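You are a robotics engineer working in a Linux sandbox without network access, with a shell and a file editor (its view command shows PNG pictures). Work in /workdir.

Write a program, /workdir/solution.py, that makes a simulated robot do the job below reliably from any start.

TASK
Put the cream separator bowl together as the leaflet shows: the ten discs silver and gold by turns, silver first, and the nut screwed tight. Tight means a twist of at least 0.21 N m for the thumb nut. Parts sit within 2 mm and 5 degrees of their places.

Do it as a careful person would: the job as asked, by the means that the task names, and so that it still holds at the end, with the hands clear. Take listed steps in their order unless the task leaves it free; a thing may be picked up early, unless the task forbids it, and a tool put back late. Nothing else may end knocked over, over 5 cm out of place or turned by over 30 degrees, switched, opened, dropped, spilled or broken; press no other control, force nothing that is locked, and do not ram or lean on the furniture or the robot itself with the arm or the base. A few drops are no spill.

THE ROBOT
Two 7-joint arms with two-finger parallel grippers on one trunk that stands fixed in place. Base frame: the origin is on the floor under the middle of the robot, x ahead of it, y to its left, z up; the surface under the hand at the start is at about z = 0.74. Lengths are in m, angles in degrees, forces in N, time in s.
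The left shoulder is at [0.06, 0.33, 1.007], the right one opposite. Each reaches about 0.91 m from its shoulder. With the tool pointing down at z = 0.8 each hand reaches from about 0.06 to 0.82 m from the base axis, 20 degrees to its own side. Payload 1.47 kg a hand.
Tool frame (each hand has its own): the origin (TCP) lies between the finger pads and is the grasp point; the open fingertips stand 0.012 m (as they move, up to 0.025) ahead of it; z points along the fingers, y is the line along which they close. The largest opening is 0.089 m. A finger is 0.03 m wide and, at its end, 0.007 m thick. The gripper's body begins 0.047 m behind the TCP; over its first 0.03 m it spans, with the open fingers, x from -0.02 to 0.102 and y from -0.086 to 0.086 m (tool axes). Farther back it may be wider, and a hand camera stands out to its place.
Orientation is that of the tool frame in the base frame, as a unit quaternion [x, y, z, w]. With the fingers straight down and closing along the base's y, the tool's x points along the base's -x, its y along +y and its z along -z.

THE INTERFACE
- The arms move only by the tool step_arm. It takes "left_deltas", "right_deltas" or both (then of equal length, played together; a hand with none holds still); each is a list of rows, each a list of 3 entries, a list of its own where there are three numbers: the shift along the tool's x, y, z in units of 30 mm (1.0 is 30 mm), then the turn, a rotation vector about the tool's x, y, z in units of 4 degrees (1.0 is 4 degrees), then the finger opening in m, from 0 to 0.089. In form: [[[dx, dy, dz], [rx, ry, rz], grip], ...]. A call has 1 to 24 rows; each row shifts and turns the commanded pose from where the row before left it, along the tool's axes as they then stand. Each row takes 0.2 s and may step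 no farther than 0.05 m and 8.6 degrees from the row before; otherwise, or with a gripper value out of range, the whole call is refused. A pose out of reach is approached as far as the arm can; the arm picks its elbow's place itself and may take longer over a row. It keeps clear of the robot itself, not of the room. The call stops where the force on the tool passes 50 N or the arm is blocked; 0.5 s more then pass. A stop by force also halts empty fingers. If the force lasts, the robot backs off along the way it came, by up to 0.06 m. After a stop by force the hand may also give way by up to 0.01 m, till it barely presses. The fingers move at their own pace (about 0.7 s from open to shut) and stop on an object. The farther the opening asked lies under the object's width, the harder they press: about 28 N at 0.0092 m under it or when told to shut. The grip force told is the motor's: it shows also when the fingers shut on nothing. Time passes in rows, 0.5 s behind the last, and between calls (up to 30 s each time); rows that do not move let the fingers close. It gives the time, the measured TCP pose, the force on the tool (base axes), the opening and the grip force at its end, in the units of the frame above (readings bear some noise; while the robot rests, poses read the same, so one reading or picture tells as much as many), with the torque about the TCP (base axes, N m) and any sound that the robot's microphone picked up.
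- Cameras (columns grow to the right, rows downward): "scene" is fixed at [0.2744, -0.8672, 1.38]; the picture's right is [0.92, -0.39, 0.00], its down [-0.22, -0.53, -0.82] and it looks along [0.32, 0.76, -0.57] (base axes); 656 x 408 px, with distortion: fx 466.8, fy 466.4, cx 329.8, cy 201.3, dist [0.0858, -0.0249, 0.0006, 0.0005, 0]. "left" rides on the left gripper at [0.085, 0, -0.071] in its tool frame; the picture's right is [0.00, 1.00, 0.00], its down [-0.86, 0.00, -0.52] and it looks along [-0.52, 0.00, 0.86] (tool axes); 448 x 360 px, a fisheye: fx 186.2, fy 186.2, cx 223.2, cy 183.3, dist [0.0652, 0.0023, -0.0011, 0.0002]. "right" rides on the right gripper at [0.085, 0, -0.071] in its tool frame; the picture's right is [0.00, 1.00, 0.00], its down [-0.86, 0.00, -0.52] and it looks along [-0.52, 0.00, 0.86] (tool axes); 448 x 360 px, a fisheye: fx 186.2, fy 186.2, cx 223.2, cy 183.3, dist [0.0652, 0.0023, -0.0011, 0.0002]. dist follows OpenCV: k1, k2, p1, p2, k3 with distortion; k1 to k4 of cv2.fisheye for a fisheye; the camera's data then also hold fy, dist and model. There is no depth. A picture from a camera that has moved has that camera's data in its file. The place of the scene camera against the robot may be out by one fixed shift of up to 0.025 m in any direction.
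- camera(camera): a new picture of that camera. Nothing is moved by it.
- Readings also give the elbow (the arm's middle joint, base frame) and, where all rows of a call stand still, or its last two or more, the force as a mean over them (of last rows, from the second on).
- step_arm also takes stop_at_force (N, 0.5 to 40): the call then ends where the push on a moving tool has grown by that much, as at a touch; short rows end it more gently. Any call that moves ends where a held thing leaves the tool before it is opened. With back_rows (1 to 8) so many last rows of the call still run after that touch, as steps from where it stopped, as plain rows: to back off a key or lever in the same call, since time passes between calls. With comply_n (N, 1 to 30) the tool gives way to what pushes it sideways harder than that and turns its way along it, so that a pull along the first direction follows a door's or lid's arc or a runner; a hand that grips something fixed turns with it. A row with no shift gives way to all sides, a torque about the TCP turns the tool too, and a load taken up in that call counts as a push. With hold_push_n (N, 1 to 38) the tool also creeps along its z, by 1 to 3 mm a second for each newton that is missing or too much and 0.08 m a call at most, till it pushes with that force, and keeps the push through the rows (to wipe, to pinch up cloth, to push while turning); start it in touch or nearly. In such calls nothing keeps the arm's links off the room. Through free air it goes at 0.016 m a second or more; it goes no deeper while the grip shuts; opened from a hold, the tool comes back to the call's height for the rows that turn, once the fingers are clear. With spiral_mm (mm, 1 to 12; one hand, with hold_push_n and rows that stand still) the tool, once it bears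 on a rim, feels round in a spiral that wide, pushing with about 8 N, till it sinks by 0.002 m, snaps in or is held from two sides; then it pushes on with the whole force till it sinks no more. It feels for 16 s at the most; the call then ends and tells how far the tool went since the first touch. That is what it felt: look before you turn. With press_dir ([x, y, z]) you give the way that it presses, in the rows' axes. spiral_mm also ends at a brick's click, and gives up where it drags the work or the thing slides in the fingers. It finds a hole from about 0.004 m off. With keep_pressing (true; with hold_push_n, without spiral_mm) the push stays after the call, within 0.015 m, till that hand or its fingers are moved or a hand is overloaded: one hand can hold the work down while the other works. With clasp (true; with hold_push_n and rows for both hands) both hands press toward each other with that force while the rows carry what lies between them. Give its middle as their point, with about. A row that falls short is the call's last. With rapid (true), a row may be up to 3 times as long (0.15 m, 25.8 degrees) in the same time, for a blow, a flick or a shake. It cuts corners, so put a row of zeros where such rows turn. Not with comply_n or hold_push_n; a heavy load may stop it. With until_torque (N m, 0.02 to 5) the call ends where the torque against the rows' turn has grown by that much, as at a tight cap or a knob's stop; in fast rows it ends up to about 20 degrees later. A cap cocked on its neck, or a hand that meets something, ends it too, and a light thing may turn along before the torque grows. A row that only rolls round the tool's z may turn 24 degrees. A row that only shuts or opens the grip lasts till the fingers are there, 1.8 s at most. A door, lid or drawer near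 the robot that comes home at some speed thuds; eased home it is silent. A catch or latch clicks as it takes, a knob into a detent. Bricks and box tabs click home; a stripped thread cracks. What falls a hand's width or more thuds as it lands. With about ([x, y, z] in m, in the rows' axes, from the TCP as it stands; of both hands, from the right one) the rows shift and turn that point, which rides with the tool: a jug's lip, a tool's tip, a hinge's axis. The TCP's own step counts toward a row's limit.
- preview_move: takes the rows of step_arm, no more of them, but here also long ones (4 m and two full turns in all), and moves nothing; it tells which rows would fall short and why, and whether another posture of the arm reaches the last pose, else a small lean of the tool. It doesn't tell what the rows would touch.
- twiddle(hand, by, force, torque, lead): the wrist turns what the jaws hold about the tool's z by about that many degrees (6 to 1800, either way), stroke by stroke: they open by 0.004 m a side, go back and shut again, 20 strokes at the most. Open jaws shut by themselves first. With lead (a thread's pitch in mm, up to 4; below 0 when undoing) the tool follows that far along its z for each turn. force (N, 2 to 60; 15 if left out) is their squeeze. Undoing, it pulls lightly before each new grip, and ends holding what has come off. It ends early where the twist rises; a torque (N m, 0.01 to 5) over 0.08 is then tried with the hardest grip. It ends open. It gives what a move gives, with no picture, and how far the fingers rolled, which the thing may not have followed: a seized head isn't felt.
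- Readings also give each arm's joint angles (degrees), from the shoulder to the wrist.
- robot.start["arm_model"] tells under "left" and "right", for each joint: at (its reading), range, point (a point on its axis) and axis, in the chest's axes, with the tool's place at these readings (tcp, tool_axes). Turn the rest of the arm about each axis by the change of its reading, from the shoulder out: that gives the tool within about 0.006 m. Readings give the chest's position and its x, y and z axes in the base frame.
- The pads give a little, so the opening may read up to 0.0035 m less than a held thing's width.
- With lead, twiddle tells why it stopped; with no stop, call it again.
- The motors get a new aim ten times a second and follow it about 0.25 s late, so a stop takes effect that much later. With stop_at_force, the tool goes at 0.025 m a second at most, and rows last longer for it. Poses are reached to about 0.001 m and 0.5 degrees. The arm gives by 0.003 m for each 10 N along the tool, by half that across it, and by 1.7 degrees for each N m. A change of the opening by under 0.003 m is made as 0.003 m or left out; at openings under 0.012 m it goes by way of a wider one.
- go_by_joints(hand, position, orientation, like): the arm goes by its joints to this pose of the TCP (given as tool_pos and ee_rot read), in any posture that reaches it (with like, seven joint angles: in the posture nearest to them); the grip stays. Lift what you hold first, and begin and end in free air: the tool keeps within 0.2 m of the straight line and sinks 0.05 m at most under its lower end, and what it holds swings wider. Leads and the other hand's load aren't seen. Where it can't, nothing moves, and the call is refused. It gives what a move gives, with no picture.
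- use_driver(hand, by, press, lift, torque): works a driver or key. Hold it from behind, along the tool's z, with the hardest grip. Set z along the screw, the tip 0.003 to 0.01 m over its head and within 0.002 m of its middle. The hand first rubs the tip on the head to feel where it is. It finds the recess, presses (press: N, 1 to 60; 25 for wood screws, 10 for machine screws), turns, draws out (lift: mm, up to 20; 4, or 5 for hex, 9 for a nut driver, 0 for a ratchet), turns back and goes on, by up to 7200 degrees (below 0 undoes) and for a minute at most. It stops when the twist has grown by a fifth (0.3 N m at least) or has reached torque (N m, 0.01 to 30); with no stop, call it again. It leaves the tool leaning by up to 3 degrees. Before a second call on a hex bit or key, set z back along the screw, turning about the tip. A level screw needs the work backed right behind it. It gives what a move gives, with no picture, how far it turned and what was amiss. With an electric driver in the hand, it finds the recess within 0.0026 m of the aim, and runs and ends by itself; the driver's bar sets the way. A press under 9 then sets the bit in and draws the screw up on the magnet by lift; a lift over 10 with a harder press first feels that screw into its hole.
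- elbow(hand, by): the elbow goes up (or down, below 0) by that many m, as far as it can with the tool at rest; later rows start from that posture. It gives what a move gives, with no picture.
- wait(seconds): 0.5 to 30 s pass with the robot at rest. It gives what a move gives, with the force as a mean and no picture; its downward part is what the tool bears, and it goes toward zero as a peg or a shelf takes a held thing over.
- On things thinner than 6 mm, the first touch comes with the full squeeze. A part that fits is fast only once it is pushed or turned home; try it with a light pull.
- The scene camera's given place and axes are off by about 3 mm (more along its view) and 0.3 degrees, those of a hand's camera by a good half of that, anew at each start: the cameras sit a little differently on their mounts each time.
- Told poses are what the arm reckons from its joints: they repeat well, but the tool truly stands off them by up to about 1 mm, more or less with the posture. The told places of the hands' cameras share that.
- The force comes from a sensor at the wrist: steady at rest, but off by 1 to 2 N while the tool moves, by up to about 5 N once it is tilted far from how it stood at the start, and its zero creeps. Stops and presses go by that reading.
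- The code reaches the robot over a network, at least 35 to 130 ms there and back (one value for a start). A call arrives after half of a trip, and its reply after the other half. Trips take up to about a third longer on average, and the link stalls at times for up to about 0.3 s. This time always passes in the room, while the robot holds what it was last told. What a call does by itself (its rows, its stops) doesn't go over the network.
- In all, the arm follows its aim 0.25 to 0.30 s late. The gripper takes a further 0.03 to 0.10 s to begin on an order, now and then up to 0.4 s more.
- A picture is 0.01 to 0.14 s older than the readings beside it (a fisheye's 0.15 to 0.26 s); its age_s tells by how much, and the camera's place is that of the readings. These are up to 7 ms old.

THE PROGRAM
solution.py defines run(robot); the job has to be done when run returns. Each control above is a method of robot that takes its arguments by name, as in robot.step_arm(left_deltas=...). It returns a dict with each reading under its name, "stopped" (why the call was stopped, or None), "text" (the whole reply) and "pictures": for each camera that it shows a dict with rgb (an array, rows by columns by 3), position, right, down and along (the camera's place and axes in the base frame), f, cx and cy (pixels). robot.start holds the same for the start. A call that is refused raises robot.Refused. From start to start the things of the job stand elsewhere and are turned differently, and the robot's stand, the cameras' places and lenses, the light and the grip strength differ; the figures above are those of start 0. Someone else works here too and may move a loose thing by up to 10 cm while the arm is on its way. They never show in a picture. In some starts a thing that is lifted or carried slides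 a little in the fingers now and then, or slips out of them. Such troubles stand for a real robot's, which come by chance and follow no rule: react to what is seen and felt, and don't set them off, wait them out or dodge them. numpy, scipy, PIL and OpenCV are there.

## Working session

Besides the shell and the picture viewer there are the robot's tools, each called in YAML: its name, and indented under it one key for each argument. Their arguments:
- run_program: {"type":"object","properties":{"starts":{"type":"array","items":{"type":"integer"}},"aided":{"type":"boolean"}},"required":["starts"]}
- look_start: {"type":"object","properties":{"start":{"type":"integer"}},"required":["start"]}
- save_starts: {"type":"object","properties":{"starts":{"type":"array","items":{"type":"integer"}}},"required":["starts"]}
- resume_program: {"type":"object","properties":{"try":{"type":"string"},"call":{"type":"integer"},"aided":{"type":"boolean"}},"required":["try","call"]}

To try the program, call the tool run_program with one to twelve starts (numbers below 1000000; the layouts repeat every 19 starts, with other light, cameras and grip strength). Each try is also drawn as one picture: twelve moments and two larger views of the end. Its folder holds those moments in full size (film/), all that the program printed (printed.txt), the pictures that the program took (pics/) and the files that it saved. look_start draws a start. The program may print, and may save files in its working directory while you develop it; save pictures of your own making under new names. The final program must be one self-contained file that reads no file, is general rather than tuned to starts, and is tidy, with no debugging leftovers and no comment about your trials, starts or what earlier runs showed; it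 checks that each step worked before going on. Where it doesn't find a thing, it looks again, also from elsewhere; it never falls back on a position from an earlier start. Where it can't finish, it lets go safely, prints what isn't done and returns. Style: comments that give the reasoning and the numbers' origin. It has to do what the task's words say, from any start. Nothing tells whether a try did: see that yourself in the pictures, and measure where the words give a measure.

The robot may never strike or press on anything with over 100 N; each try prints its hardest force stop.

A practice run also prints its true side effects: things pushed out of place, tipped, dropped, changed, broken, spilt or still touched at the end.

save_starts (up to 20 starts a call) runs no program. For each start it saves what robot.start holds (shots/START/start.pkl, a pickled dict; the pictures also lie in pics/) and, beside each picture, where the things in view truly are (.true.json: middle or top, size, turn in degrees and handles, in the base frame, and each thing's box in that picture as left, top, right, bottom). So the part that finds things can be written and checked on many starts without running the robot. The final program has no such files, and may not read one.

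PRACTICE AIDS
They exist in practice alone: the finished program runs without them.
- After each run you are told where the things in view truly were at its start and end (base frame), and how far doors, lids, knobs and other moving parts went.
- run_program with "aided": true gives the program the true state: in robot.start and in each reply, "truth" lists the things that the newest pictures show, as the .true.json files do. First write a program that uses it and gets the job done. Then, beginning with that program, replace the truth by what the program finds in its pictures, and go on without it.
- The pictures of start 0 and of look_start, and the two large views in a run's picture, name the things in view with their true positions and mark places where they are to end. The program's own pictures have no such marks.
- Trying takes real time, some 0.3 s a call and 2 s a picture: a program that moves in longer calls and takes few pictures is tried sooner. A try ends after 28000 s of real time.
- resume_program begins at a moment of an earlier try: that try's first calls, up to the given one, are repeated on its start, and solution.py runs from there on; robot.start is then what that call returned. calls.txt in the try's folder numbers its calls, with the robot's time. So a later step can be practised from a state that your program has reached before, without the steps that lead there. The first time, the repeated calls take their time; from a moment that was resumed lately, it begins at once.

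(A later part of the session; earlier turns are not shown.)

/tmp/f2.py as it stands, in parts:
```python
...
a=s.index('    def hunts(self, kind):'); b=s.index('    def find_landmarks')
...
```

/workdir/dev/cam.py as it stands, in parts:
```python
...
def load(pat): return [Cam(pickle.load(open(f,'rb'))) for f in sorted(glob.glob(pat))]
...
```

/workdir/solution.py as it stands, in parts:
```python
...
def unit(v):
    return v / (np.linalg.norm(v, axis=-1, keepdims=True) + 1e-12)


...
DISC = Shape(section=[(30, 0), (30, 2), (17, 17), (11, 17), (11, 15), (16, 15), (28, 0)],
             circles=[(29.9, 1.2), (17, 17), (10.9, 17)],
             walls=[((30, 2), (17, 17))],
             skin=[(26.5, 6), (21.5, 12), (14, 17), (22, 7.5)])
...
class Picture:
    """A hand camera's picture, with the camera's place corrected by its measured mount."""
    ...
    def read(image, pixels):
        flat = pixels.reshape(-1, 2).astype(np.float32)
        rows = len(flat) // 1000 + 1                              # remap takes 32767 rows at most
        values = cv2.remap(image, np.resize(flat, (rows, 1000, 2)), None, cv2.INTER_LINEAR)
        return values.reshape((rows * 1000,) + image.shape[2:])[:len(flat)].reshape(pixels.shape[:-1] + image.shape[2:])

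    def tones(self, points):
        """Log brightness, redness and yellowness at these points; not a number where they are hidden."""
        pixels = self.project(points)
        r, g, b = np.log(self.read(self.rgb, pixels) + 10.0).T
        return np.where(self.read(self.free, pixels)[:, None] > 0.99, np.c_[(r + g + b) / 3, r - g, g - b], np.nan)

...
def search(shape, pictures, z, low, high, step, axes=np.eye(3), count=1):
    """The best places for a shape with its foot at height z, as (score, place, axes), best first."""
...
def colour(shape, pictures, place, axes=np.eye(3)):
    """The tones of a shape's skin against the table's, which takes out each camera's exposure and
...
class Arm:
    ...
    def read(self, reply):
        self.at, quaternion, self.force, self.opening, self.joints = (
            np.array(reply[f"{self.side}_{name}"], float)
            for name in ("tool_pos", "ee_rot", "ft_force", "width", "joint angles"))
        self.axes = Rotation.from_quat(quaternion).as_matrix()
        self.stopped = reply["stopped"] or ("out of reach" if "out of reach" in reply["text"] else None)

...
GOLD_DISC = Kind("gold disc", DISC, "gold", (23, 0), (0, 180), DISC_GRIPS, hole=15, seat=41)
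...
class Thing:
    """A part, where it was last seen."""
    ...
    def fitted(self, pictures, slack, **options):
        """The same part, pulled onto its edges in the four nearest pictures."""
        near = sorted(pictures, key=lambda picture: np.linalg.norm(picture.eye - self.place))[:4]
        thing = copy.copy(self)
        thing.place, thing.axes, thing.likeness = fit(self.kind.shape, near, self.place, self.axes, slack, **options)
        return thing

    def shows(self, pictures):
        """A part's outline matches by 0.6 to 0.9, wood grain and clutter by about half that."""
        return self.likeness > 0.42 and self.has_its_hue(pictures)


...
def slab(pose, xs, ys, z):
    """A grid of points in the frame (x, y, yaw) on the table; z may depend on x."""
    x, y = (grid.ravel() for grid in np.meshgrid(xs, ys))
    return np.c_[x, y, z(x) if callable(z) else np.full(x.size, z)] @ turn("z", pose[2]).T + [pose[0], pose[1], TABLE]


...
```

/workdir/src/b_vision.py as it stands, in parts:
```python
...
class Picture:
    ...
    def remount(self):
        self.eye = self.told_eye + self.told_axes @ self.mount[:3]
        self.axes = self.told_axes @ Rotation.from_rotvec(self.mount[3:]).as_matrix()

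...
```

View /workdir/v/a.png

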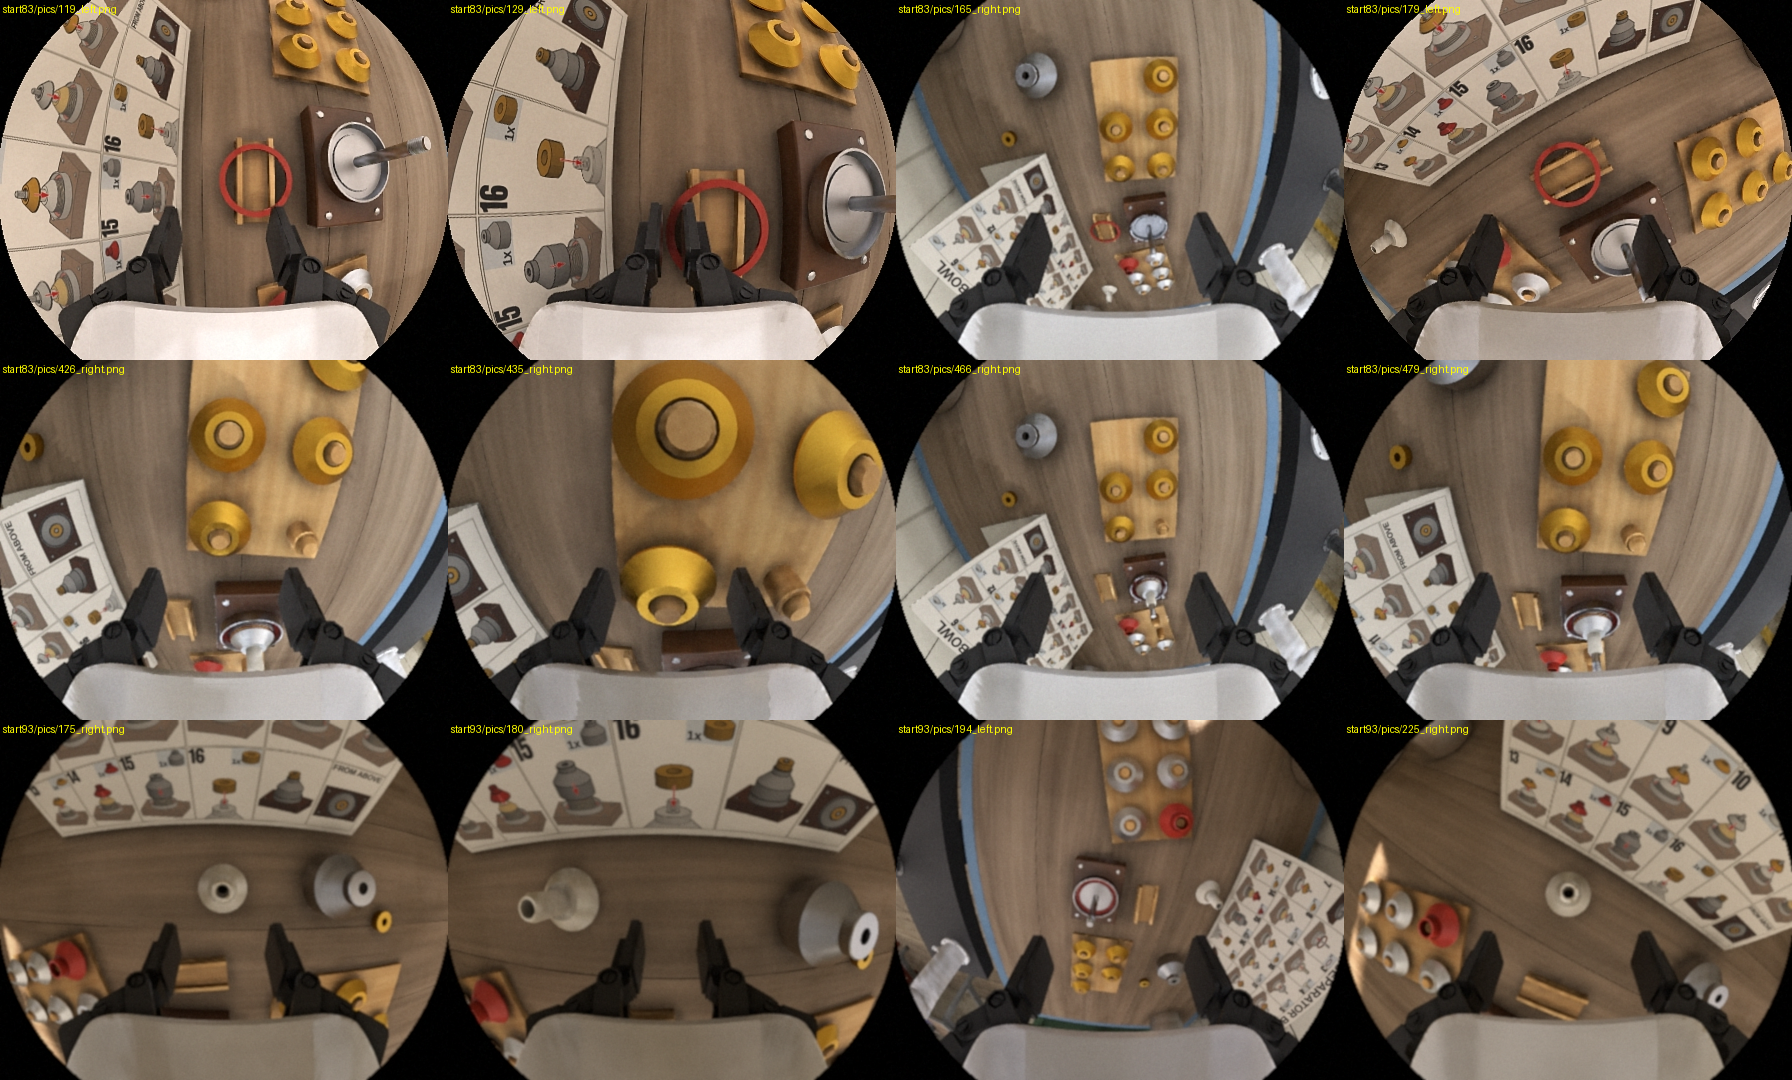

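```bash
cd /workdir && cat > /tmp/t.py <<'E'
import glob,json,numpy as np
from PIL import Image
src=open('solution.py').read(); exec(src)
def pic(f,opening,tone):
    j=json.load(open(f+'.json')); j['rgb']=np.array(Image.open(f+'.png').convert('RGB'))
    A=np.c_[j['right'],j['down'],j['along']]; z=unit(A@[0,-.52,.86]); x=unit(A@[0,-.86,-.52]); ax=Rotation.from_matrix(np.c_[x,np.cross(z,x),z]).as_matrix()
    return Picture(j,(np.array(j['position'])-ax@[.085,0,-.071],ax),opening,np.zeros(6),tone)
d='runs/045_start83/pics/'
tone=np.zeros(3)
fs=sorted(glob.glob(d+'0[1-4]*_right.json'))[:5]
own=[pic(f[:-5],0.089,tone) for f in fs]
plane = slab((0, 0, 0), np.arange(0.32, 0.7, 0.01), np.arange(-0.6, 0.6, 0.01), 0.0)
tone[:]=np.nanmedian(np.vstack([p.tones(plane) for p in own]),axis=0); print(tone)
th=Thing(GOLD_DISC,np.array([0.602,-0.154,0.763]))
for f in sorted(glob.glob(d+'4[2-9]*_right.json')):
    p=pic(f[:-5],0.076,tone)
    if np.linalg.norm(p.eye-th.place)>0.22: continue
    sc,pl,_=search(DISC,[p],0.763,th.place-0.012,th.place+0.012,0.0015)[0]
    s=Thing(GOLD_DISC,pl).fitted([p],(3,3,0,0)); print(f[-14:],round(sc,2),((s.place-th.place)*1000).round(1),round(s.likeness,2),colour(DISC,[p],s.place).round(2),s.shows([p]))
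E
python /tmp/t.py; sed -n 375,400p runs/045_start83/calls.txt | tr '\n' ';'
python - <<'E'
import glob,re,numpy as np,collections
R=collections.defaultdict(list)
for f in glob.glob('/workdir/runs/0[34]*/log.txt'):
    for l in open(f):
        m=re.search(r'spot ([a-z ]+) \[[^]]*\] moved \[([^]]*)\] ([\d.-]+) \[([^]]*)\]',l)
        if m and float(m.group(3))>0.3: R[m.group(1)].append([float(m.group(3))]+[float(x) for x in m.group(4).split()])
for k,v in R.items():
    v=np.array(v); print(k,len(v),'like',np.percentile(v[:,0],[0,1,5,50]).round(2),'red',np.percentile(v[:,2],[0,1,50,99,100]).round(2),'yellow',np.percentile(v[:,3],[0,1,5,50,99,100]).round(2))
E
```

```text
[4.83090579 0.1492963  0.16862271]
426_right.json 0.73 [ 0.5 -1.6  0. ] 0.78 [-0.46  0.17  0.7 ] True
435_right.json 0.69 [ 0.5 -0.3  0. ] 0.7 [-0.5   0.11  0.5 ] True
482_right.json 0.72 [ 0.9 -2.1  0. ] 0.77 [-0.54  0.18  0.69] True
485_right.json 0.85 [-0.  -2.6  0. ] 0.88 [-0.58  0.22  0.86] True
488_right.json 0.79 [-0.8 -1.9  0. ] 0.84 [-0.56  0.21  0.86] True
495_right.json 0.77 [-0.5 -1.6  0. ] 0.79 [-0.54  0.16  0.7 ] True
375 541.8 s step_arm;376 542.6 s step_arm;377 542.6 s camera;378 544.9 s step_arm;379 546.9 s step_arm;380 550.1 s step_arm;381 553.5 s step_arm;382 554.9 s step_arm;383 555.7 s step_arm;384 555.8 s camera;385 556.8 s step_arm;386 557.6 s step_arm;387 558.4 s step_arm;388 559.2 s step_arm;389 560.1 s step_arm;390 560.9 s step_arm;391 562.7 s step_arm;392 563.5 s step_arm;393 563.6 s camera;394 564.4 s step_arm;395 566.3 s step_arm;396 567.9 s step_arm;397 571.1 s step_arm;398 572.1 s step_arm;399 573.0 s step_arm;400 573.0 s camera;rubber ring 131 like [0.62 0.7  0.81 0.9 ] red [0.6  0.6  0.72 0.8  0.81] yellow [-0.11 -0.1  -0.08 -0.05 -0.01 -0.01]
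disc carrier 94 like [0.52 0.55 0.57 0.67] red [-0.11 -0.11 -0.09 -0.06 -0.06] yellow [-0.11 -0.11 -0.1  -0.05  0.03  0.03]
silver disc 308 like [0.64 0.69 0.72 0.8 ] red [-0.13 -0.11 -0.04  0.03  0.07] yellow [-0.13 -0.12 -0.11 -0.05  0.06  0.15]
gold disc 322 like [0.52 0.68 0.73 0.78] red [0.1  0.11 0.15 0.31 0.37] yellow [0.43 0.52 0.59 0.75 1.07 1.28]
necked disc 70 like [0.63 0.63 0.69 0.76] red [0.63 0.65 0.81 0.93 0.94] yellow [-0.02 -0.02 -0.01  0.03  0.09  0.1 ]
bowl hood 86 like [0.54 0.54 0.56 0.64] red [-0.17 -0.16 -0.1  -0.02  0.01] yellow [-0.23 -0.19 -0.14 -0.11  0.    0.08]
thumb nut 118 like [0.65 0.66 0.74 0.81] red [0.03 0.04 0.12 0.27 0.29] yellow [0.58 0.58 0.66 0.76 1.02 1.08]
```

```bash
cd /workdir && ls runs/045_start83/pics | grep -E "^(0[0-4]|1[4-7]).*right.png" | tr '\n' ' '; sed -i "s#glob.glob(d+'0\[1-4\]\*_right.json')#glob.glob(d+'1[4-7]*_right.json')#" /tmp/t.py; python /tmp/t.py; sed -n 426,443p runs/045_start83/calls.txt | tr '\n' ';'
python - <<'E'
import glob,re,numpy as np,collections
R=collections.defaultdict(list)
for f in glob.glob('/workdir/runs/0[234]*/log.txt'):
    for l in open(f):
        m=re.search(r'seated ([a-z ]+) (True|False) \[[^]]*\] \[[^]]*\] ([\d.-]+) \[([^]]*)\]',l)
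        if m and float(m.group(3))>0.5: R[m.group(1)].append([float(m.group(3))]+[float(x) for x in m.group(4).split()])
print()
for k,v in R.items():
    v=np.array(v); print(k,len(v),'yellow',np.percentile(v[:,3],[0,1,5,50,95,99,100]).round(2))
E
```

```text
000_right.png 025_right.png 029_right.png 032_right.png 036_right.png 039_right.png 158_right.png 162_right.png 165_right.png 168_right.png 171_right.png [4.82777587 0.14745273 0.16532398]
426_right.json 0.73 [ 0.5 -1.6  0. ] 0.78 [-0.46  0.17  0.7 ] True
435_right.json 0.69 [ 0.5 -0.3  0. ] 0.7 [-0.5   0.11  0.5 ] True
482_right.json 0.72 [ 0.9 -2.1  0. ] 0.77 [-0.53  0.18  0.69] True
485_right.json 0.85 [-0.  -2.6  0. ] 0.88 [-0.58  0.22  0.86] True
488_right.json 0.79 [-0.8 -1.9  0. ] 0.84 [-0.56  0.21  0.86] True
495_right.json 0.77 [-0.5 -1.6  0. ] 0.79 [-0.53  0.16  0.71] True
426 601.1 s camera;427 603.1 s step_arm;428 603.9 s step_arm;429 604.0 s camera;430 606.4 s step_arm;431 607.8 s go_by_joints;432 617.0 s step_arm;433 618.2 s step_arm;434 619.1 s step_arm;435 619.1 s camera;436 620.6 s step_arm;437 621.4 s step_arm;438 621.5 s camera;439 623.0 s step_arm;440 623.8 s step_arm;441 623.9 s camera;442 625.3 s step_arm;443 626.2 s step_arm;
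rubber ring 43 yellow [-0.13 -0.12 -0.09 -0.07 -0.06 -0.05 -0.05]
disc carrier 39 yellow [-0.15 -0.15 -0.13 -0.11 -0.09 -0.08 -0.08]
silver disc 185 yellow [-0.15 -0.15 -0.14 -0.1  -0.06  0.8   0.82]
gold disc 178 yellow [-0.13  0.33  0.54  0.72  0.8   0.84  0.84]
necked disc 40 yellow [-0.04 -0.04 -0.03  0.    0.69  0.7   0.7 ]
bowl hood 41 yellow [-0.21 -0.2  -0.17 -0.14 -0.06 -0.04 -0.04]
thumb nut 288 yellow [0.45 0.51 0.63 0.72 0.8  0.87 0.91]
```

```bash
cd /workdir && cat >> /tmp/t.py <<'E'
print('sensitivity')
rng=np.random.default_rng(0); out=[]
for k in range(40):
    p=pic(d+'435_right',0.076,tone); p.mount=np.r_[rng.normal(0,0.001,3),rng.normal(0,0.002,3)]; p.remount()
    c=th.place+np.r_[rng.normal(0,0.001,2),0]
    sc,pl,_=search(DISC,[p],0.763,c-0.012,c+0.012,0.0015)[0]
    s=Thing(GOLD_DISC,pl).fitted([p],(3,3,0,0)); out.append((s.likeness,colour(DISC,[p],s.place)[2],np.linalg.norm(s.place-c)*1000))
print(np.percentile(out,[0,10,50,90,100],axis=0).round(2))
E
python /tmp/t.py | tail -6
```

```text
sensitivity
[[0.43 0.43 0.69]
 [0.56 0.44 1.04]
 [0.68 0.51 2.06]
 [0.75 0.62 3.25]
 [0.78 0.67 4.44]]
```

run_program:
  starts: [95,96,97,98,99,100,101,102,103,104,105,106]

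```text
start 95: the program ran to its end; ended at 1173 s after 720 calls; force stops 0; side effects: none; picture: runs/046_start95/film.png
truly, at the start (base frame, m): rubber ring middle [0.648, -0.135, 0.757], turned -98.0 degrees; disc carrier middle [0.801, 0.147, 0.769], turned 79.0 degrees; silver disc middle [0.522, 0.203, 0.771], turned -77.0 degrees; gold disc middle [0.477, -0.272, 0.771], turned -109.0 degrees; silver disc middle [0.541, 0.12, 0.771], turned -77.0 degrees; gold disc middle [0.448, -0.353, 0.771], turned -109.0 degrees; silver disc middle [0.56, 0.036, 0.771], turned -77.0 degrees; gold disc middle [0.42, -0.434, 0.771], turned -109.0 degrees; silver disc middle [0.604, 0.222, 0.771], turned -77.0 degrees; gold disc middle [0.556, -0.299, 0.771], turned -109.0 degrees; silver disc middle [0.623, 0.138, 0.771], turned -77.0 degrees; gold disc middle [0.528, -0.38, 0.771], turned -109.0 degrees; necked disc middle [0.642, 0.054, 0.777], turned -77.0 degrees; bowl hood middle [0.737, -0.457, 0.775], turned 84.0 degrees; thumb nut middle [0.644, -0.323, 0.747], turned 18.0 degrees; peg board middle [0.488, -0.367, 0.763], turned -109.0 degrees
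truly, at the end (base frame, m): rubber ring middle [0.51, -0.1, 0.777], turned -98.0 degrees; necked disc middle [0.509, -0.1, 0.825], turned -86.0 degrees; bowl hood middle [0.51, -0.1, 0.814], turned 84.0 degrees; thumb nut middle [0.51, -0.1, 0.857], turned 23.0 degrees; peg board middle [0.488, -0.367, 0.763], turned -109.0 degrees; peg board middle [0.582, 0.129, 0.763], turned -77.0 degrees
Setback: the bowl hood isn't where it was.
The bowl is together and the nut is tight.

start 96: the program ran to its end; ended at 1054 s after 653 calls; force stops 0; side effects: none; picture: runs/046_start96/film.png
truly, at the start (base frame, m): rubber ring middle [0.675, -0.026, 0.757], turned -91.0 degrees; disc carrier middle [0.792, 0.095, 0.769], turned -113.0 degrees; silver disc middle [0.499, 0.26, 0.771], turned -76.0 degrees; gold disc middle [0.507, -0.217, 0.771], turned -124.0 degrees; silver disc middle [0.519, 0.177, 0.771], turned -76.0 degrees; gold disc middle [0.458, -0.288, 0.771], turned -124.0 degrees; silver disc middle [0.54, 0.093, 0.771], turned -76.0 degrees; gold disc middle [0.41, -0.359, 0.771], turned -124.0 degrees; silver disc middle [0.581, 0.28, 0.771], turned -76.0 degrees; gold disc middle [0.576, -0.264, 0.771], turned -124.0 degrees; silver disc middle [0.601, 0.196, 0.771], turned -76.0 degrees; gold disc middle [0.528, -0.335, 0.771], turned -124.0 degrees; necked disc middle [0.621, 0.113, 0.777], turned -76.0 degrees; bowl hood middle [0.733, -0.154, 0.775], turned -113.0 degrees; thumb nut middle [0.791, -0.254, 0.747], turned -163.0 degrees; peg board middle [0.493, -0.312, 0.763], turned -124.0 degrees
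truly, at the end (base frame, m): rubber ring middle [0.56, -0.05, 0.777], turned -95.0 degrees; disc carrier middle [0.561, -0.05, 0.807], turned -106.0 degrees; silver disc middle [0.561, -0.049, 0.807], turned -77.0 degrees; gold disc middle [0.56, -0.05, 0.792], turned -125.0 degrees; silver disc middle [0.561, -0.05, 0.795], turned -77.0 degrees; gold disc middle [0.56, -0.05, 0.804], turned -125.0 degrees; silver disc middle [0.561, -0.05, 0.789], turned -75.0 degrees; gold disc middle [0.561, -0.05, 0.798], turned -122.0 degrees; silver disc middle [0.561, -0.049, 0.801], turned -76.0 degrees; gold disc middle [0.561, -0.05, 0.81], turned -124.0 degrees; necked disc middle [0.561, -0.05, 0.825], turned -76.0 degrees; bowl hood middle [0.561, -0.05, 0.814], turned -103.0 degrees; thumb nut middle [0.56, -0.05, 0.857], turned -159.0 degrees; peg board middle [0.493, -0.312, 0.763], turned -124.0 degrees; peg board middle [0.56, 0.187, 0.763], turned -76.0 degrees
The bowl is together and the nut is tight.

start 97: the program ran to its end; ended at 1208 s after 740 calls; force stops 0; side effects: none; picture: runs/046_start97/film.png
truly, at the start (base frame, m): rubber ring middle [0.68, -0.005, 0.757], turned -104.0 degrees; disc carrier middle [0.646, 0.126, 0.769], turned 6.0 degrees; silver disc middle [0.428, 0.355, 0.771], turned -90.0 degrees; gold disc middle [0.479, -0.137, 0.771], turned -99.0 degrees; silver disc middle [0.428, 0.269, 0.771], turned -90.0 degrees; gold disc middle [0.466, -0.222, 0.771], turned -99.0 degrees; silver disc middle [0.427, 0.183, 0.771], turned -90.0 degrees; gold disc middle [0.454, -0.307, 0.771], turned -99.0 degrees; silver disc middle [0.512, 0.355, 0.771], turned -90.0 degrees; gold disc middle [0.562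, -0.15, 0.771], turned -99.0 degrees; silver disc middle [0.512, 0.269, 0.771], turned -90.0 degrees; gold disc middle [0.549, -0.235, 0.771], turned -99.0 degrees; necked disc middle [0.511, 0.183, 0.777], turned -90.0 degrees; bowl hood middle [0.715, -0.161, 0.775], turned -82.0 degrees; thumb nut middle [0.747, -0.285, 0.747], turned 51.0 degrees; peg board middle [0.47, 0.269, 0.763], turned -90.0 degrees
truly, at the end (base frame, m): rubber ring middle [0.509, 0.0, 0.777], turned -96.0 degrees; disc carrier middle [0.511, 0.001, 0.807], turned 5.0 degrees; gold disc middle [0.511, 0.0, 0.792], turned -97.0 degrees; silver disc middle [0.51, 0.0, 0.801], turned -91.0 degrees; gold disc middle [0.51, 0.0, 0.804], turned -97.0 degrees; silver disc middle [0.511, 0.001, 0.789], turned -90.0 degrees; silver disc middle [0.51, 0.0, 0.807], turned -90.0 degrees; gold disc middle [0.51, 0.0, 0.798], turned -97.0 degrees; silver disc middle [0.511, 0.0, 0.795], turned -125.0 degrees; gold disc middle [0.51, 0.0, 0.81], turned -98.0 degrees; necked disc middle [0.511, 0.0, 0.825], turned -90.0 degrees; bowl hood middle [0.511, 0.0, 0.814], turned -83.0 degrees; thumb nut middle [0.51, 0.0, 0.857], turned 76.0 degrees; peg board middle [0.47, 0.269, 0.763], turned -90.0 degrees; peg board middle [0.508, -0.228, 0.763], turned -99.0 degrees
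Setback: the rubber ring left the fingers.
The bowl is together and the nut is tight.

start 98: the program ran to its end; ended at 1052 s after 626 calls; force stops 0; side effects: none; picture: runs/046_start98/film.png
truly, at the start (base frame, m): rubber ring middle [0.704, -0.086, 0.757], turned -100.0 degrees; disc carrier middle [0.737, 0.27, 0.769], turned 10.0 degrees; silver disc middle [0.503, 0.243, 0.771], turned -73.0 degrees; gold disc middle [0.53, -0.212, 0.771], turned -112.0 degrees; silver disc middle [0.528, 0.16, 0.771], turned -73.0 degrees; gold disc middle [0.497, -0.292, 0.771], turned -112.0 degrees; silver disc middle [0.552, 0.078, 0.771], turned -73.0 degrees; gold disc middle [0.464, -0.371, 0.771], turned -112.0 degrees; silver disc middle [0.584, 0.266, 0.771], turned -73.0 degrees; gold disc middle [0.608, -0.244, 0.771], turned -112.0 degrees; silver disc middle [0.608, 0.184, 0.771], turned -73.0 degrees; gold disc middle [0.575, -0.324, 0.771], turned -112.0 degrees; necked disc middle [0.633, 0.102, 0.777], turned -73.0 degrees; bowl hood middle [0.75, -0.211, 0.775], turned 62.0 degrees; thumb nut middle [0.782, -0.353, 0.747], turned -43.0 degrees; peg board middle [0.536, -0.308, 0.763], turned -112.0 degrees
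truly, at the end (base frame, m): rubber ring middle [0.61, -0.049, 0.777], turned -92.0 degrees; disc carrier middle [0.61, -0.05, 0.807], turned 10.0 degrees; silver disc middle [0.61, -0.05, 0.807], turned -76.0 degrees; gold disc middle [0.61, -0.05, 0.792], turned -117.0 degrees; silver disc middle [0.61, -0.05, 0.795], turned -74.0 degrees; gold disc middle [0.61, -0.05, 0.804], turned -115.0 degrees; silver disc middle [0.61, -0.05, 0.789], turned -74.0 degrees; gold disc middle [0.61, -0.05, 0.798], turned -112.0 degrees; silver disc middle [0.61, -0.05, 0.801], turned -73.0 degrees; gold disc middle [0.61, -0.05, 0.81], turned -114.0 degrees; necked disc middle [0.611, -0.05, 0.825], turned -74.0 degrees; bowl hood middle [0.61, -0.05, 0.814], turned 82.0 degrees; thumb nut middle [0.61, -0.05, 0.857], turned -19.0 degrees; peg board middle [0.536, -0.308, 0.763], turned -112.0 degrees; peg board middle [0.568, 0.172, 0.763], turned -73.0 degrees
The bowl is together and the nut is tight.

start 99: the program ran to its end; ended at 1220 s after 702 calls; force stops 0; side effects: none; picture: runs/046_start99/film.png
truly, at the start (base frame, m): rubber ring middle [0.608, -0.038, 0.757], turned -87.0 degrees; disc carrier middle [0.423, 0.297, 0.769], turned -131.0 degrees; silver disc middle [0.608, 0.321, 0.771], turned -108.0 degrees; gold disc middle [0.463, -0.169, 0.771], turned -79.0 degrees; silver disc middle [0.582, 0.239, 0.771], turned -108.0 degrees; gold disc middle [0.479, -0.254, 0.771], turned -79.0 degrees; silver disc middle [0.556, 0.157, 0.771], turned -108.0 degrees; gold disc middle [0.495, -0.338, 0.771], turned -79.0 degrees; silver disc middle [0.688, 0.295, 0.771], turned -108.0 degrees; gold disc middle [0.545, -0.153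, 0.771], turned -79.0 degrees; silver disc middle [0.662, 0.213, 0.771], turned -108.0 degrees; gold disc middle [0.561, -0.238, 0.771], turned -79.0 degrees; necked disc middle [0.636, 0.131, 0.777], turned -108.0 degrees; bowl hood middle [0.707, -0.117, 0.775], turned -5.0 degrees; thumb nut middle [0.723, -0.214, 0.747], turned 5.0 degrees; peg board middle [0.52, -0.246, 0.763], turned -79.0 degrees
truly, at the end (base frame, m): rubber ring middle [0.51, 0.001, 0.777], turned -91.0 degrees; disc carrier middle [0.51, 0.0, 0.807], turned -131.0 degrees; silver disc middle [0.51, 0.0, 0.807], turned -137.0 degrees; gold disc middle [0.51, -0.001, 0.798], turned -78.0 degrees; silver disc middle [0.51, -0.001, 0.795], turned -133.0 degrees; gold disc middle [0.51, 0.0, 0.81], turned -78.0 degrees; silver disc middle [0.51, -0.001, 0.789], turned -129.0 degrees; gold disc middle [0.51, 0.0, 0.792], turned -60.0 degrees; silver disc middle [0.51, 0.0, 0.801], turned -107.0 degrees; gold disc middle [0.51, 0.0, 0.804], turned -80.0 degrees; necked disc middle [0.51, 0.0, 0.825], turned -105.0 degrees; bowl hood middle [0.509, 0.0, 0.814], turned -8.0 degrees; thumb nut middle [0.51, 0.0, 0.857], turned 10.0 degrees; peg board middle [0.622, 0.226, 0.763], turned -108.0 degrees; peg board middle [0.52, -0.246, 0.763], turned -79.0 degrees
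Setback: the bowl hood isn't where it was.
The bowl is together and the nut is tight.

start 100: the program ran to its end; ended at 1068 s after 639 calls; force stops 0; side effects: none; picture: runs/046_start100/film.png
truly, at the start (base frame, m): rubber ring middle [0.606, -0.041, 0.757], turned -94.0 degrees; disc carrier middle [0.724, 0.349, 0.769], turned 103.0 degrees; silver disc middle [0.434, 0.311, 0.771], turned -95.0 degrees; gold disc middle [0.466, -0.15, 0.771], turned -110.0 degrees; silver disc middle [0.426, 0.225, 0.771], turned -95.0 degrees; gold disc middle [0.437, -0.231, 0.771], turned -110.0 degrees; silver disc middle [0.418, 0.14, 0.771], turned -95.0 degrees; gold disc middle [0.408, -0.312, 0.771], turned -110.0 degrees; silver disc middle [0.517, 0.303, 0.771], turned -95.0 degrees; gold disc middle [0.545, -0.179, 0.771], turned -110.0 degrees; silver disc middle [0.51, 0.218, 0.771], turned -95.0 degrees; gold disc middle [0.516, -0.26, 0.771], turned -110.0 degrees; necked disc middle [0.502, 0.132, 0.777], turned -95.0 degrees; bowl hood middle [0.713, -0.397, 0.775], turned 68.0 degrees; thumb nut middle [0.697, -0.278, 0.747], turned -9.0 degrees; peg board middle [0.468, 0.221, 0.763], turned -95.0 degrees
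truly, at the end (base frame, m): rubber ring middle [0.51, 0.0, 0.777], turned -92.0 degrees; disc carrier middle [0.51, 0.0, 0.807], turned 103.0 degrees; gold disc middle [0.51, 0.0, 0.792], turned -109.0 degrees; silver disc middle [0.51, 0.0, 0.801], turned -94.0 degrees; gold disc middle [0.51, 0.0, 0.804], turned -111.0 degrees; silver disc middle [0.511, 0.0, 0.789], turned -107.0 degrees; silver disc middle [0.51, 0.001, 0.807], turned -126.0 degrees; gold disc middle [0.51, 0.0, 0.798], turned -112.0 degrees; silver disc middle [0.51, 0.0, 0.795], turned -98.0 degrees; gold disc middle [0.51, 0.0, 0.81], turned -111.0 degrees; necked disc middle [0.511, 0.0, 0.825], turned -95.0 degrees; bowl hood middle [0.511, 0.0, 0.814], turned 68.0 degrees; thumb nut middle [0.51, 0.0, 0.857], turned -4.0 degrees; peg board middle [0.468, 0.221, 0.763], turned -95.0 degrees; peg board middle [0.477, -0.246, 0.763], turned -110.0 degrees
The bowl is together and the nut is tight.

start 101: the program ran to its end; ended at 1180 s after 685 calls; force stops 0; side effects: none; picture: runs/046_start101/film.png
truly, at the start (base frame, m): rubber ring middle [0.667, -0.081, 0.757], turned -114.0 degrees; disc carrier middle [0.803, 0.261, 0.769], turned 6.0 degrees; silver disc middle [0.506, 0.264, 0.771], turned -72.0 degrees; gold disc middle [0.532, -0.19, 0.771], turned -92.0 degrees; silver disc middle [0.532, 0.182, 0.771], turned -72.0 degrees; gold disc middle [0.53, -0.276, 0.771], turned -92.0 degrees; silver disc middle [0.559, 0.1, 0.771], turned -72.0 degrees; gold disc middle [0.527, -0.362, 0.771], turned -92.0 degrees; silver disc middle [0.586, 0.289, 0.771], turned -72.0 degrees; gold disc middle [0.616, -0.193, 0.771], turned -92.0 degrees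; silver disc middle [0.612, 0.208, 0.771], turned -72.0 degrees; gold disc middle [0.614, -0.279, 0.771], turned -92.0 degrees; necked disc middle [0.639, 0.126, 0.777], turned -72.0 degrees; bowl hood middle [0.75, -0.259, 0.775], turned -163.0 degrees; thumb nut middle [0.7, -0.451, 0.747], turned 11.0 degrees; peg board middle [0.572, 0.195, 0.763], turned -72.0 degrees
truly, at the end (base frame, m): rubber ring middle [0.56, -0.049, 0.777], turned -113.0 degrees; disc carrier middle [0.56, -0.05, 0.807], turned 4.0 degrees; silver disc middle [0.56, -0.049, 0.807], turned -72.0 degrees; gold disc middle [0.56, -0.05, 0.792], turned -93.0 degrees; silver disc middle [0.56, -0.05, 0.795], turned -71.0 degrees; gold disc middle [0.56, -0.05, 0.804], turned -72.0 degrees; silver disc middle [0.56, -0.05, 0.789], turned -71.0 degrees; gold disc middle [0.56, -0.05, 0.798], turned -96.0 degrees; silver disc middle [0.56, -0.05, 0.801], turned -71.0 degrees; gold disc middle [0.56, -0.05, 0.81], turned -94.0 degrees; necked disc middle [0.56, -0.05, 0.825], turned -73.0 degrees; bowl hood middle [0.56, -0.05, 0.814], turned -153.0 degrees; thumb nut middle [0.56, -0.05, 0.857], turned 16.0 degrees; peg board middle [0.572, 0.195, 0.763], turned -72.0 degrees; peg board middle [0.572, -0.277, 0.763], turned -92.0 degrees
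The bowl is together and the nut is tight.

start 102: the program ran to its end; ended at 1528 s after 924 calls; force stops 0; side effects: none; picture: runs/046_start102/film.png
truly, at the start (base frame, m): rubber ring middle [0.673, 0.016, 0.757], turned -91.0 degrees; disc carrier middle [0.736, 0.366, 0.769], turned 149.0 degrees; silver disc middle [0.519, 0.326, 0.771], turned -80.0 degrees; gold disc middle [0.519, -0.147, 0.771], turned -95.0 degrees; silver disc middle [0.534, 0.241, 0.771], turned -80.0 degrees; gold disc middle [0.511, -0.233, 0.771], turned -95.0 degrees; silver disc middle [0.549, 0.157, 0.771], turned -80.0 degrees; gold disc middle [0.503, -0.318, 0.771], turned -95.0 degrees; silver disc middle [0.602, 0.341, 0.771], turned -80.0 degrees; gold disc middle [0.602, -0.154, 0.771], turned -95.0 degrees; silver disc middle [0.617, 0.256, 0.771], turned -80.0 degrees; gold disc middle [0.595, -0.24, 0.771], turned -95.0 degrees; necked disc middle [0.632, 0.171, 0.777], turned -80.0 degrees; bowl hood middle [0.712, -0.364, 0.775], turned 158.0 degrees; thumb nut middle [0.822, -0.263, 0.747], turned -108.0 degrees; peg board middle [0.553, -0.236, 0.763], turned -95.0 degrees
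truly, at the end (base frame, m): bowl hood middle [0.561, 0.0, 0.814], turned 158.0 degrees; thumb nut middle [0.56, 0.0, 0.857], turned -124.0 degrees; peg board middle [0.576, 0.249, 0.763], turned -80.0 degrees; peg board middle [0.553, -0.236, 0.763], turned -95.0 degrees
Setback: the disc carrier left the fingers.
Setback: the disc carrier has to be put down and taken another way.
Setback: the thumb nut left the fingers.
The bowl is together and the nut is tight.

start 103: the program ran to its end; ended at 1069 s after 680 calls; force stops 0; side effects: none; picture: runs/046_start103/film.png
truly, at the start (base frame, m): rubber ring middle [0.645, -0.023, 0.757], turned -65.0 degrees; disc carrier middle [0.657, 0.285, 0.769], turned 118.0 degrees; silver disc middle [0.405, 0.228, 0.771], turned -78.0 degrees; gold disc middle [0.432, -0.262, 0.771], turned -118.0 degrees; silver disc middle [0.423, 0.144, 0.771], turned -78.0 degrees; gold disc middle [0.391, -0.338, 0.771], turned -118.0 degrees; silver disc middle [0.44, 0.059, 0.771], turned -78.0 degrees; gold disc middle [0.35, -0.414, 0.771], turned -118.0 degrees; silver disc middle [0.488, 0.245, 0.771], turned -78.0 degrees; gold disc middle [0.506, -0.302, 0.771], turned -118.0 degrees; silver disc middle [0.505, 0.161, 0.771], turned -78.0 degrees; gold disc middle [0.465, -0.378, 0.771], turned -118.0 degrees; necked disc middle [0.523, 0.076, 0.777], turned -78.0 degrees; bowl hood middle [0.673, -0.241, 0.775], turned -73.0 degrees; thumb nut middle [0.632, -0.327, 0.747], turned 95.0 degrees; peg board middle [0.428, -0.358, 0.763], turned -118.0 degrees
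truly, at the end (base frame, m): rubber ring middle [0.51, -0.099, 0.777], turned -66.0 degrees; disc carrier middle [0.509, -0.1, 0.807], turned 109.0 degrees; silver disc middle [0.509, -0.1, 0.807], turned -78.0 degrees; gold disc middle [0.51, -0.1, 0.792], turned -118.0 degrees; silver disc middle [0.51, -0.1, 0.795], turned -79.0 degrees; gold disc middle [0.51, -0.1, 0.804], turned -117.0 degrees; silver disc middle [0.51, -0.1, 0.789], turned -77.0 degrees; gold disc middle [0.509, -0.1, 0.798], turned -106.0 degrees; silver disc middle [0.51, -0.1, 0.801], turned -89.0 degrees; gold disc middle [0.509, -0.1, 0.81], turned -109.0 degrees; necked disc middle [0.51, -0.1, 0.825], turned -87.0 degrees; bowl hood middle [0.51, -0.1, 0.814], turned -73.0 degrees; thumb nut middle [0.51, -0.1, 0.857], turned 99.0 degrees; peg board middle [0.428, -0.358, 0.763], turned -118.0 degrees; peg board middle [0.464, 0.152, 0.763], turned -78.0 degrees
The bowl is together and the nut is tight.

start 104: the program ran to its end; ended at 1264 s after 734 calls; force stops 0; side effects: none; picture: runs/046_start104/film.png
truly, at the start (base frame, m): rubber ring middle [0.655, -0.085, 0.757], turned -62.0 degrees; disc carrier middle [0.76, 0.244, 0.769], turned 161.0 degrees; silver disc middle [0.446, 0.216, 0.771], turned -83.0 degrees; gold disc middle [0.492, -0.225, 0.771], turned -98.0 degrees; silver disc middle [0.457, 0.13, 0.771], turned -83.0 degrees; gold disc middle [0.48, -0.31, 0.771], turned -98.0 degrees; silver disc middle [0.468, 0.045, 0.771], turned -83.0 degrees; gold disc middle [0.467, -0.395, 0.771], turned -98.0 degrees; silver disc middle [0.529, 0.227, 0.771], turned -83.0 degrees; gold disc middle [0.575, -0.237, 0.771], turned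 -98.0 degrees; silver disc middle [0.54, 0.141, 0.771], turned -83.0 degrees; gold disc middle [0.563, -0.322, 0.771], turned -98.0 degrees; necked disc middle [0.552, 0.056, 0.777], turned -83.0 degrees; bowl hood middle [0.68, -0.28, 0.775], turned -93.0 degrees; thumb nut middle [0.781, -0.458, 0.747], turned 108.0 degrees; peg board middle [0.499, 0.136, 0.763], turned -83.0 degrees
truly, at the end (base frame, m): rubber ring middle [0.51, -0.099, 0.777], turned -63.0 degrees; necked disc middle [0.51, -0.1, 0.825], turned -83.0 degrees; bowl hood middle [0.51, -0.099, 0.814], turned -93.0 degrees; thumb nut middle [0.51, -0.1, 0.857], turned 152.0 degrees; peg board middle [0.521, -0.316, 0.763], turned -98.0 degrees; peg board middle [0.499, 0.136, 0.763], turned -83.0 degrees
Setback: the bowl hood isn't where it was.
The bowl is together and the nut is tight.

start 105: the program ran to its end; ended at 1305 s after 800 calls; force stops 0; side effects: none; picture: runs/046_start105/film.png
truly, at the start (base frame, m): rubber ring middle [0.698, 0.026, 0.757], turned -113.0 degrees; disc carrier middle [0.672, 0.144, 0.769], turned 43.0 degrees; silver disc middle [0.429, 0.305, 0.771], turned -79.0 degrees; gold disc middle [0.492, -0.133, 0.771], turned -119.0 degrees; silver disc middle [0.446, 0.221, 0.771], turned -79.0 degrees; gold disc middle [0.45, -0.209, 0.771], turned -119.0 degrees; silver disc middle [0.462, 0.137, 0.771], turned -79.0 degrees; gold disc middle [0.409, -0.284, 0.771], turned -119.0 degrees; silver disc middle [0.511, 0.322, 0.771], turned -79.0 degrees; gold disc middle [0.565, -0.174, 0.771], turned -119.0 degrees; silver disc middle [0.528, 0.237, 0.771], turned -79.0 degrees; gold disc middle [0.524, -0.249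, 0.771], turned -119.0 degrees; necked disc middle [0.545, 0.153, 0.777], turned -79.0 degrees; bowl hood middle [0.708, -0.357, 0.775], turned 83.0 degrees; thumb nut middle [0.676, -0.225, 0.747], turned -123.0 degrees; peg board middle [0.487, -0.229, 0.763], turned -119.0 degrees
truly, at the end (base frame, m): bowl hood middle [0.559, 0.0, 0.814], turned 83.0 degrees; thumb nut middle [0.56, 0.0, 0.857], turned -113.0 degrees; peg board middle [0.486, 0.229, 0.763], turned -79.0 degrees; peg board middle [0.487, -0.229, 0.763], turned -119.0 degrees
Setback: the thumb nut left the fingers.
Setback: the thumb nut isn't seen on the spindle.
Setback: the thumb nut isn't seen on the spindle.
The bowl is together and the nut is tight.

start 106: the program ran to its end; ended at 1099 s after 664 calls; force stops 0; side effects: none; picture: runs/046_start106/film.png
truly, at the start (base frame, m): rubber ring middle [0.723, 0.044, 0.757], turned -75.0 degrees; disc carrier middle [0.451, 0.187, 0.769], turned 108.0 degrees; silver disc middle [0.623, 0.349, 0.771], turned -85.0 degrees; gold disc middle [0.604, -0.106, 0.771], turned -93.0 degrees; silver disc middle [0.63, 0.264, 0.771], turned -85.0 degrees; gold disc middle [0.6, -0.192, 0.771], turned -93.0 degrees; silver disc middle [0.638, 0.178, 0.771], turned -85.0 degrees; gold disc middle [0.595, -0.278, 0.771], turned -93.0 degrees; silver disc middle [0.706, 0.357, 0.771], turned -85.0 degrees; gold disc middle [0.688, -0.111, 0.771], turned -93.0 degrees; silver disc middle [0.714, 0.271, 0.771], turned -85.0 degrees; gold disc middle [0.683, -0.197, 0.771], turned -93.0 degrees; necked disc middle [0.722, 0.186, 0.777], turned -85.0 degrees; bowl hood middle [0.812, -0.14, 0.775], turned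 179.0 degrees; thumb nut middle [0.765, -0.335, 0.747], turned -116.0 degrees; peg board middle [0.672, 0.268, 0.763], turned -85.0 degrees
truly, at the end (base frame, m): rubber ring middle [0.61, 0.051, 0.777], turned -77.0 degrees; disc carrier middle [0.61, 0.05, 0.807], turned 108.0 degrees; silver disc middle [0.61, 0.05, 0.807], turned -84.0 degrees; gold disc middle [0.609, 0.05, 0.792], turned -95.0 degrees; silver disc middle [0.609, 0.05, 0.795], turned -83.0 degrees; gold disc middle [0.609, 0.05, 0.804], turned -95.0 degrees; silver disc middle [0.609, 0.05, 0.789], turned -83.0 degrees; gold disc middle [0.609, 0.05, 0.798], turned -94.0 degrees; silver disc middle [0.609, 0.05, 0.801], turned -87.0 degrees; gold disc middle [0.609, 0.05, 0.81], turned -96.0 degrees; necked disc middle [0.61, 0.05, 0.825], turned -85.0 degrees; bowl hood middle [0.61, 0.05, 0.814], turned 179.0 degrees; thumb nut middle [0.61, 0.05, 0.857], turned -112.0 degrees; peg board middle [0.672, 0.268, 0.763], turned -85.0 degrees
The bowl is together and the nut is tight.
```

```bash
cd /workdir && python dev/strips.py v/strips.png runs/046_start* && python - <<'E'
from PIL import Image,ImageDraw
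import glob,json,numpy as np
im=Image.open('v/strips.png'); im.resize((im.width*3//4,im.height*3//4)).save('v/strips.png')
d='runs/046_start105'
P=[(f,json.load(open(f))) for f in sorted(glob.glob(d+'/pics/*.json'),key=lambda f:int(f.split('/')[-1].split('_')[0])) if 'scene' not in f]
P=[p for p in P[-62:] if p[1]['position'][2]<1.08][-28:]
S=Image.new('RGB',(224*7,200*4))
for i,(f,j) in enumerate(P):
    S.paste(Image.open(f[:-4]+'png').crop((74,70,374,338)).resize((224,200)),(i%7*224,i//7*200)); ImageDraw.Draw(S).text((i%7*224+3,i//7*200+3),f.split('/')[-1][:-5],fill='yellow')
S.save('v/a.png')
E
grep -n "twiddle\|go_by" runs/046_start105/calls.txt | tail -16 | cut -d: -f2 | tr '\n' ';'
```

```text
1 5.5 s go_by_joints;2 10.5 s go_by_joints;52 85.7 s go_by_joints;70 122.8 s go_by_joints;131 240.2 s go_by_joints;657 903.5 s go_by_joints;714 1053.2 s twiddle;721 1063.9 s go_by_joints;746 1154.1 s twiddle;755 1181.9 s twiddle;756 1204.5 s twiddle;757 1212.2 s twiddle;766 1231.2 s go_by_joints;791 1273.0 s twiddle;792 1284.9 s twiddle;793 1291.4 s twiddle;
```

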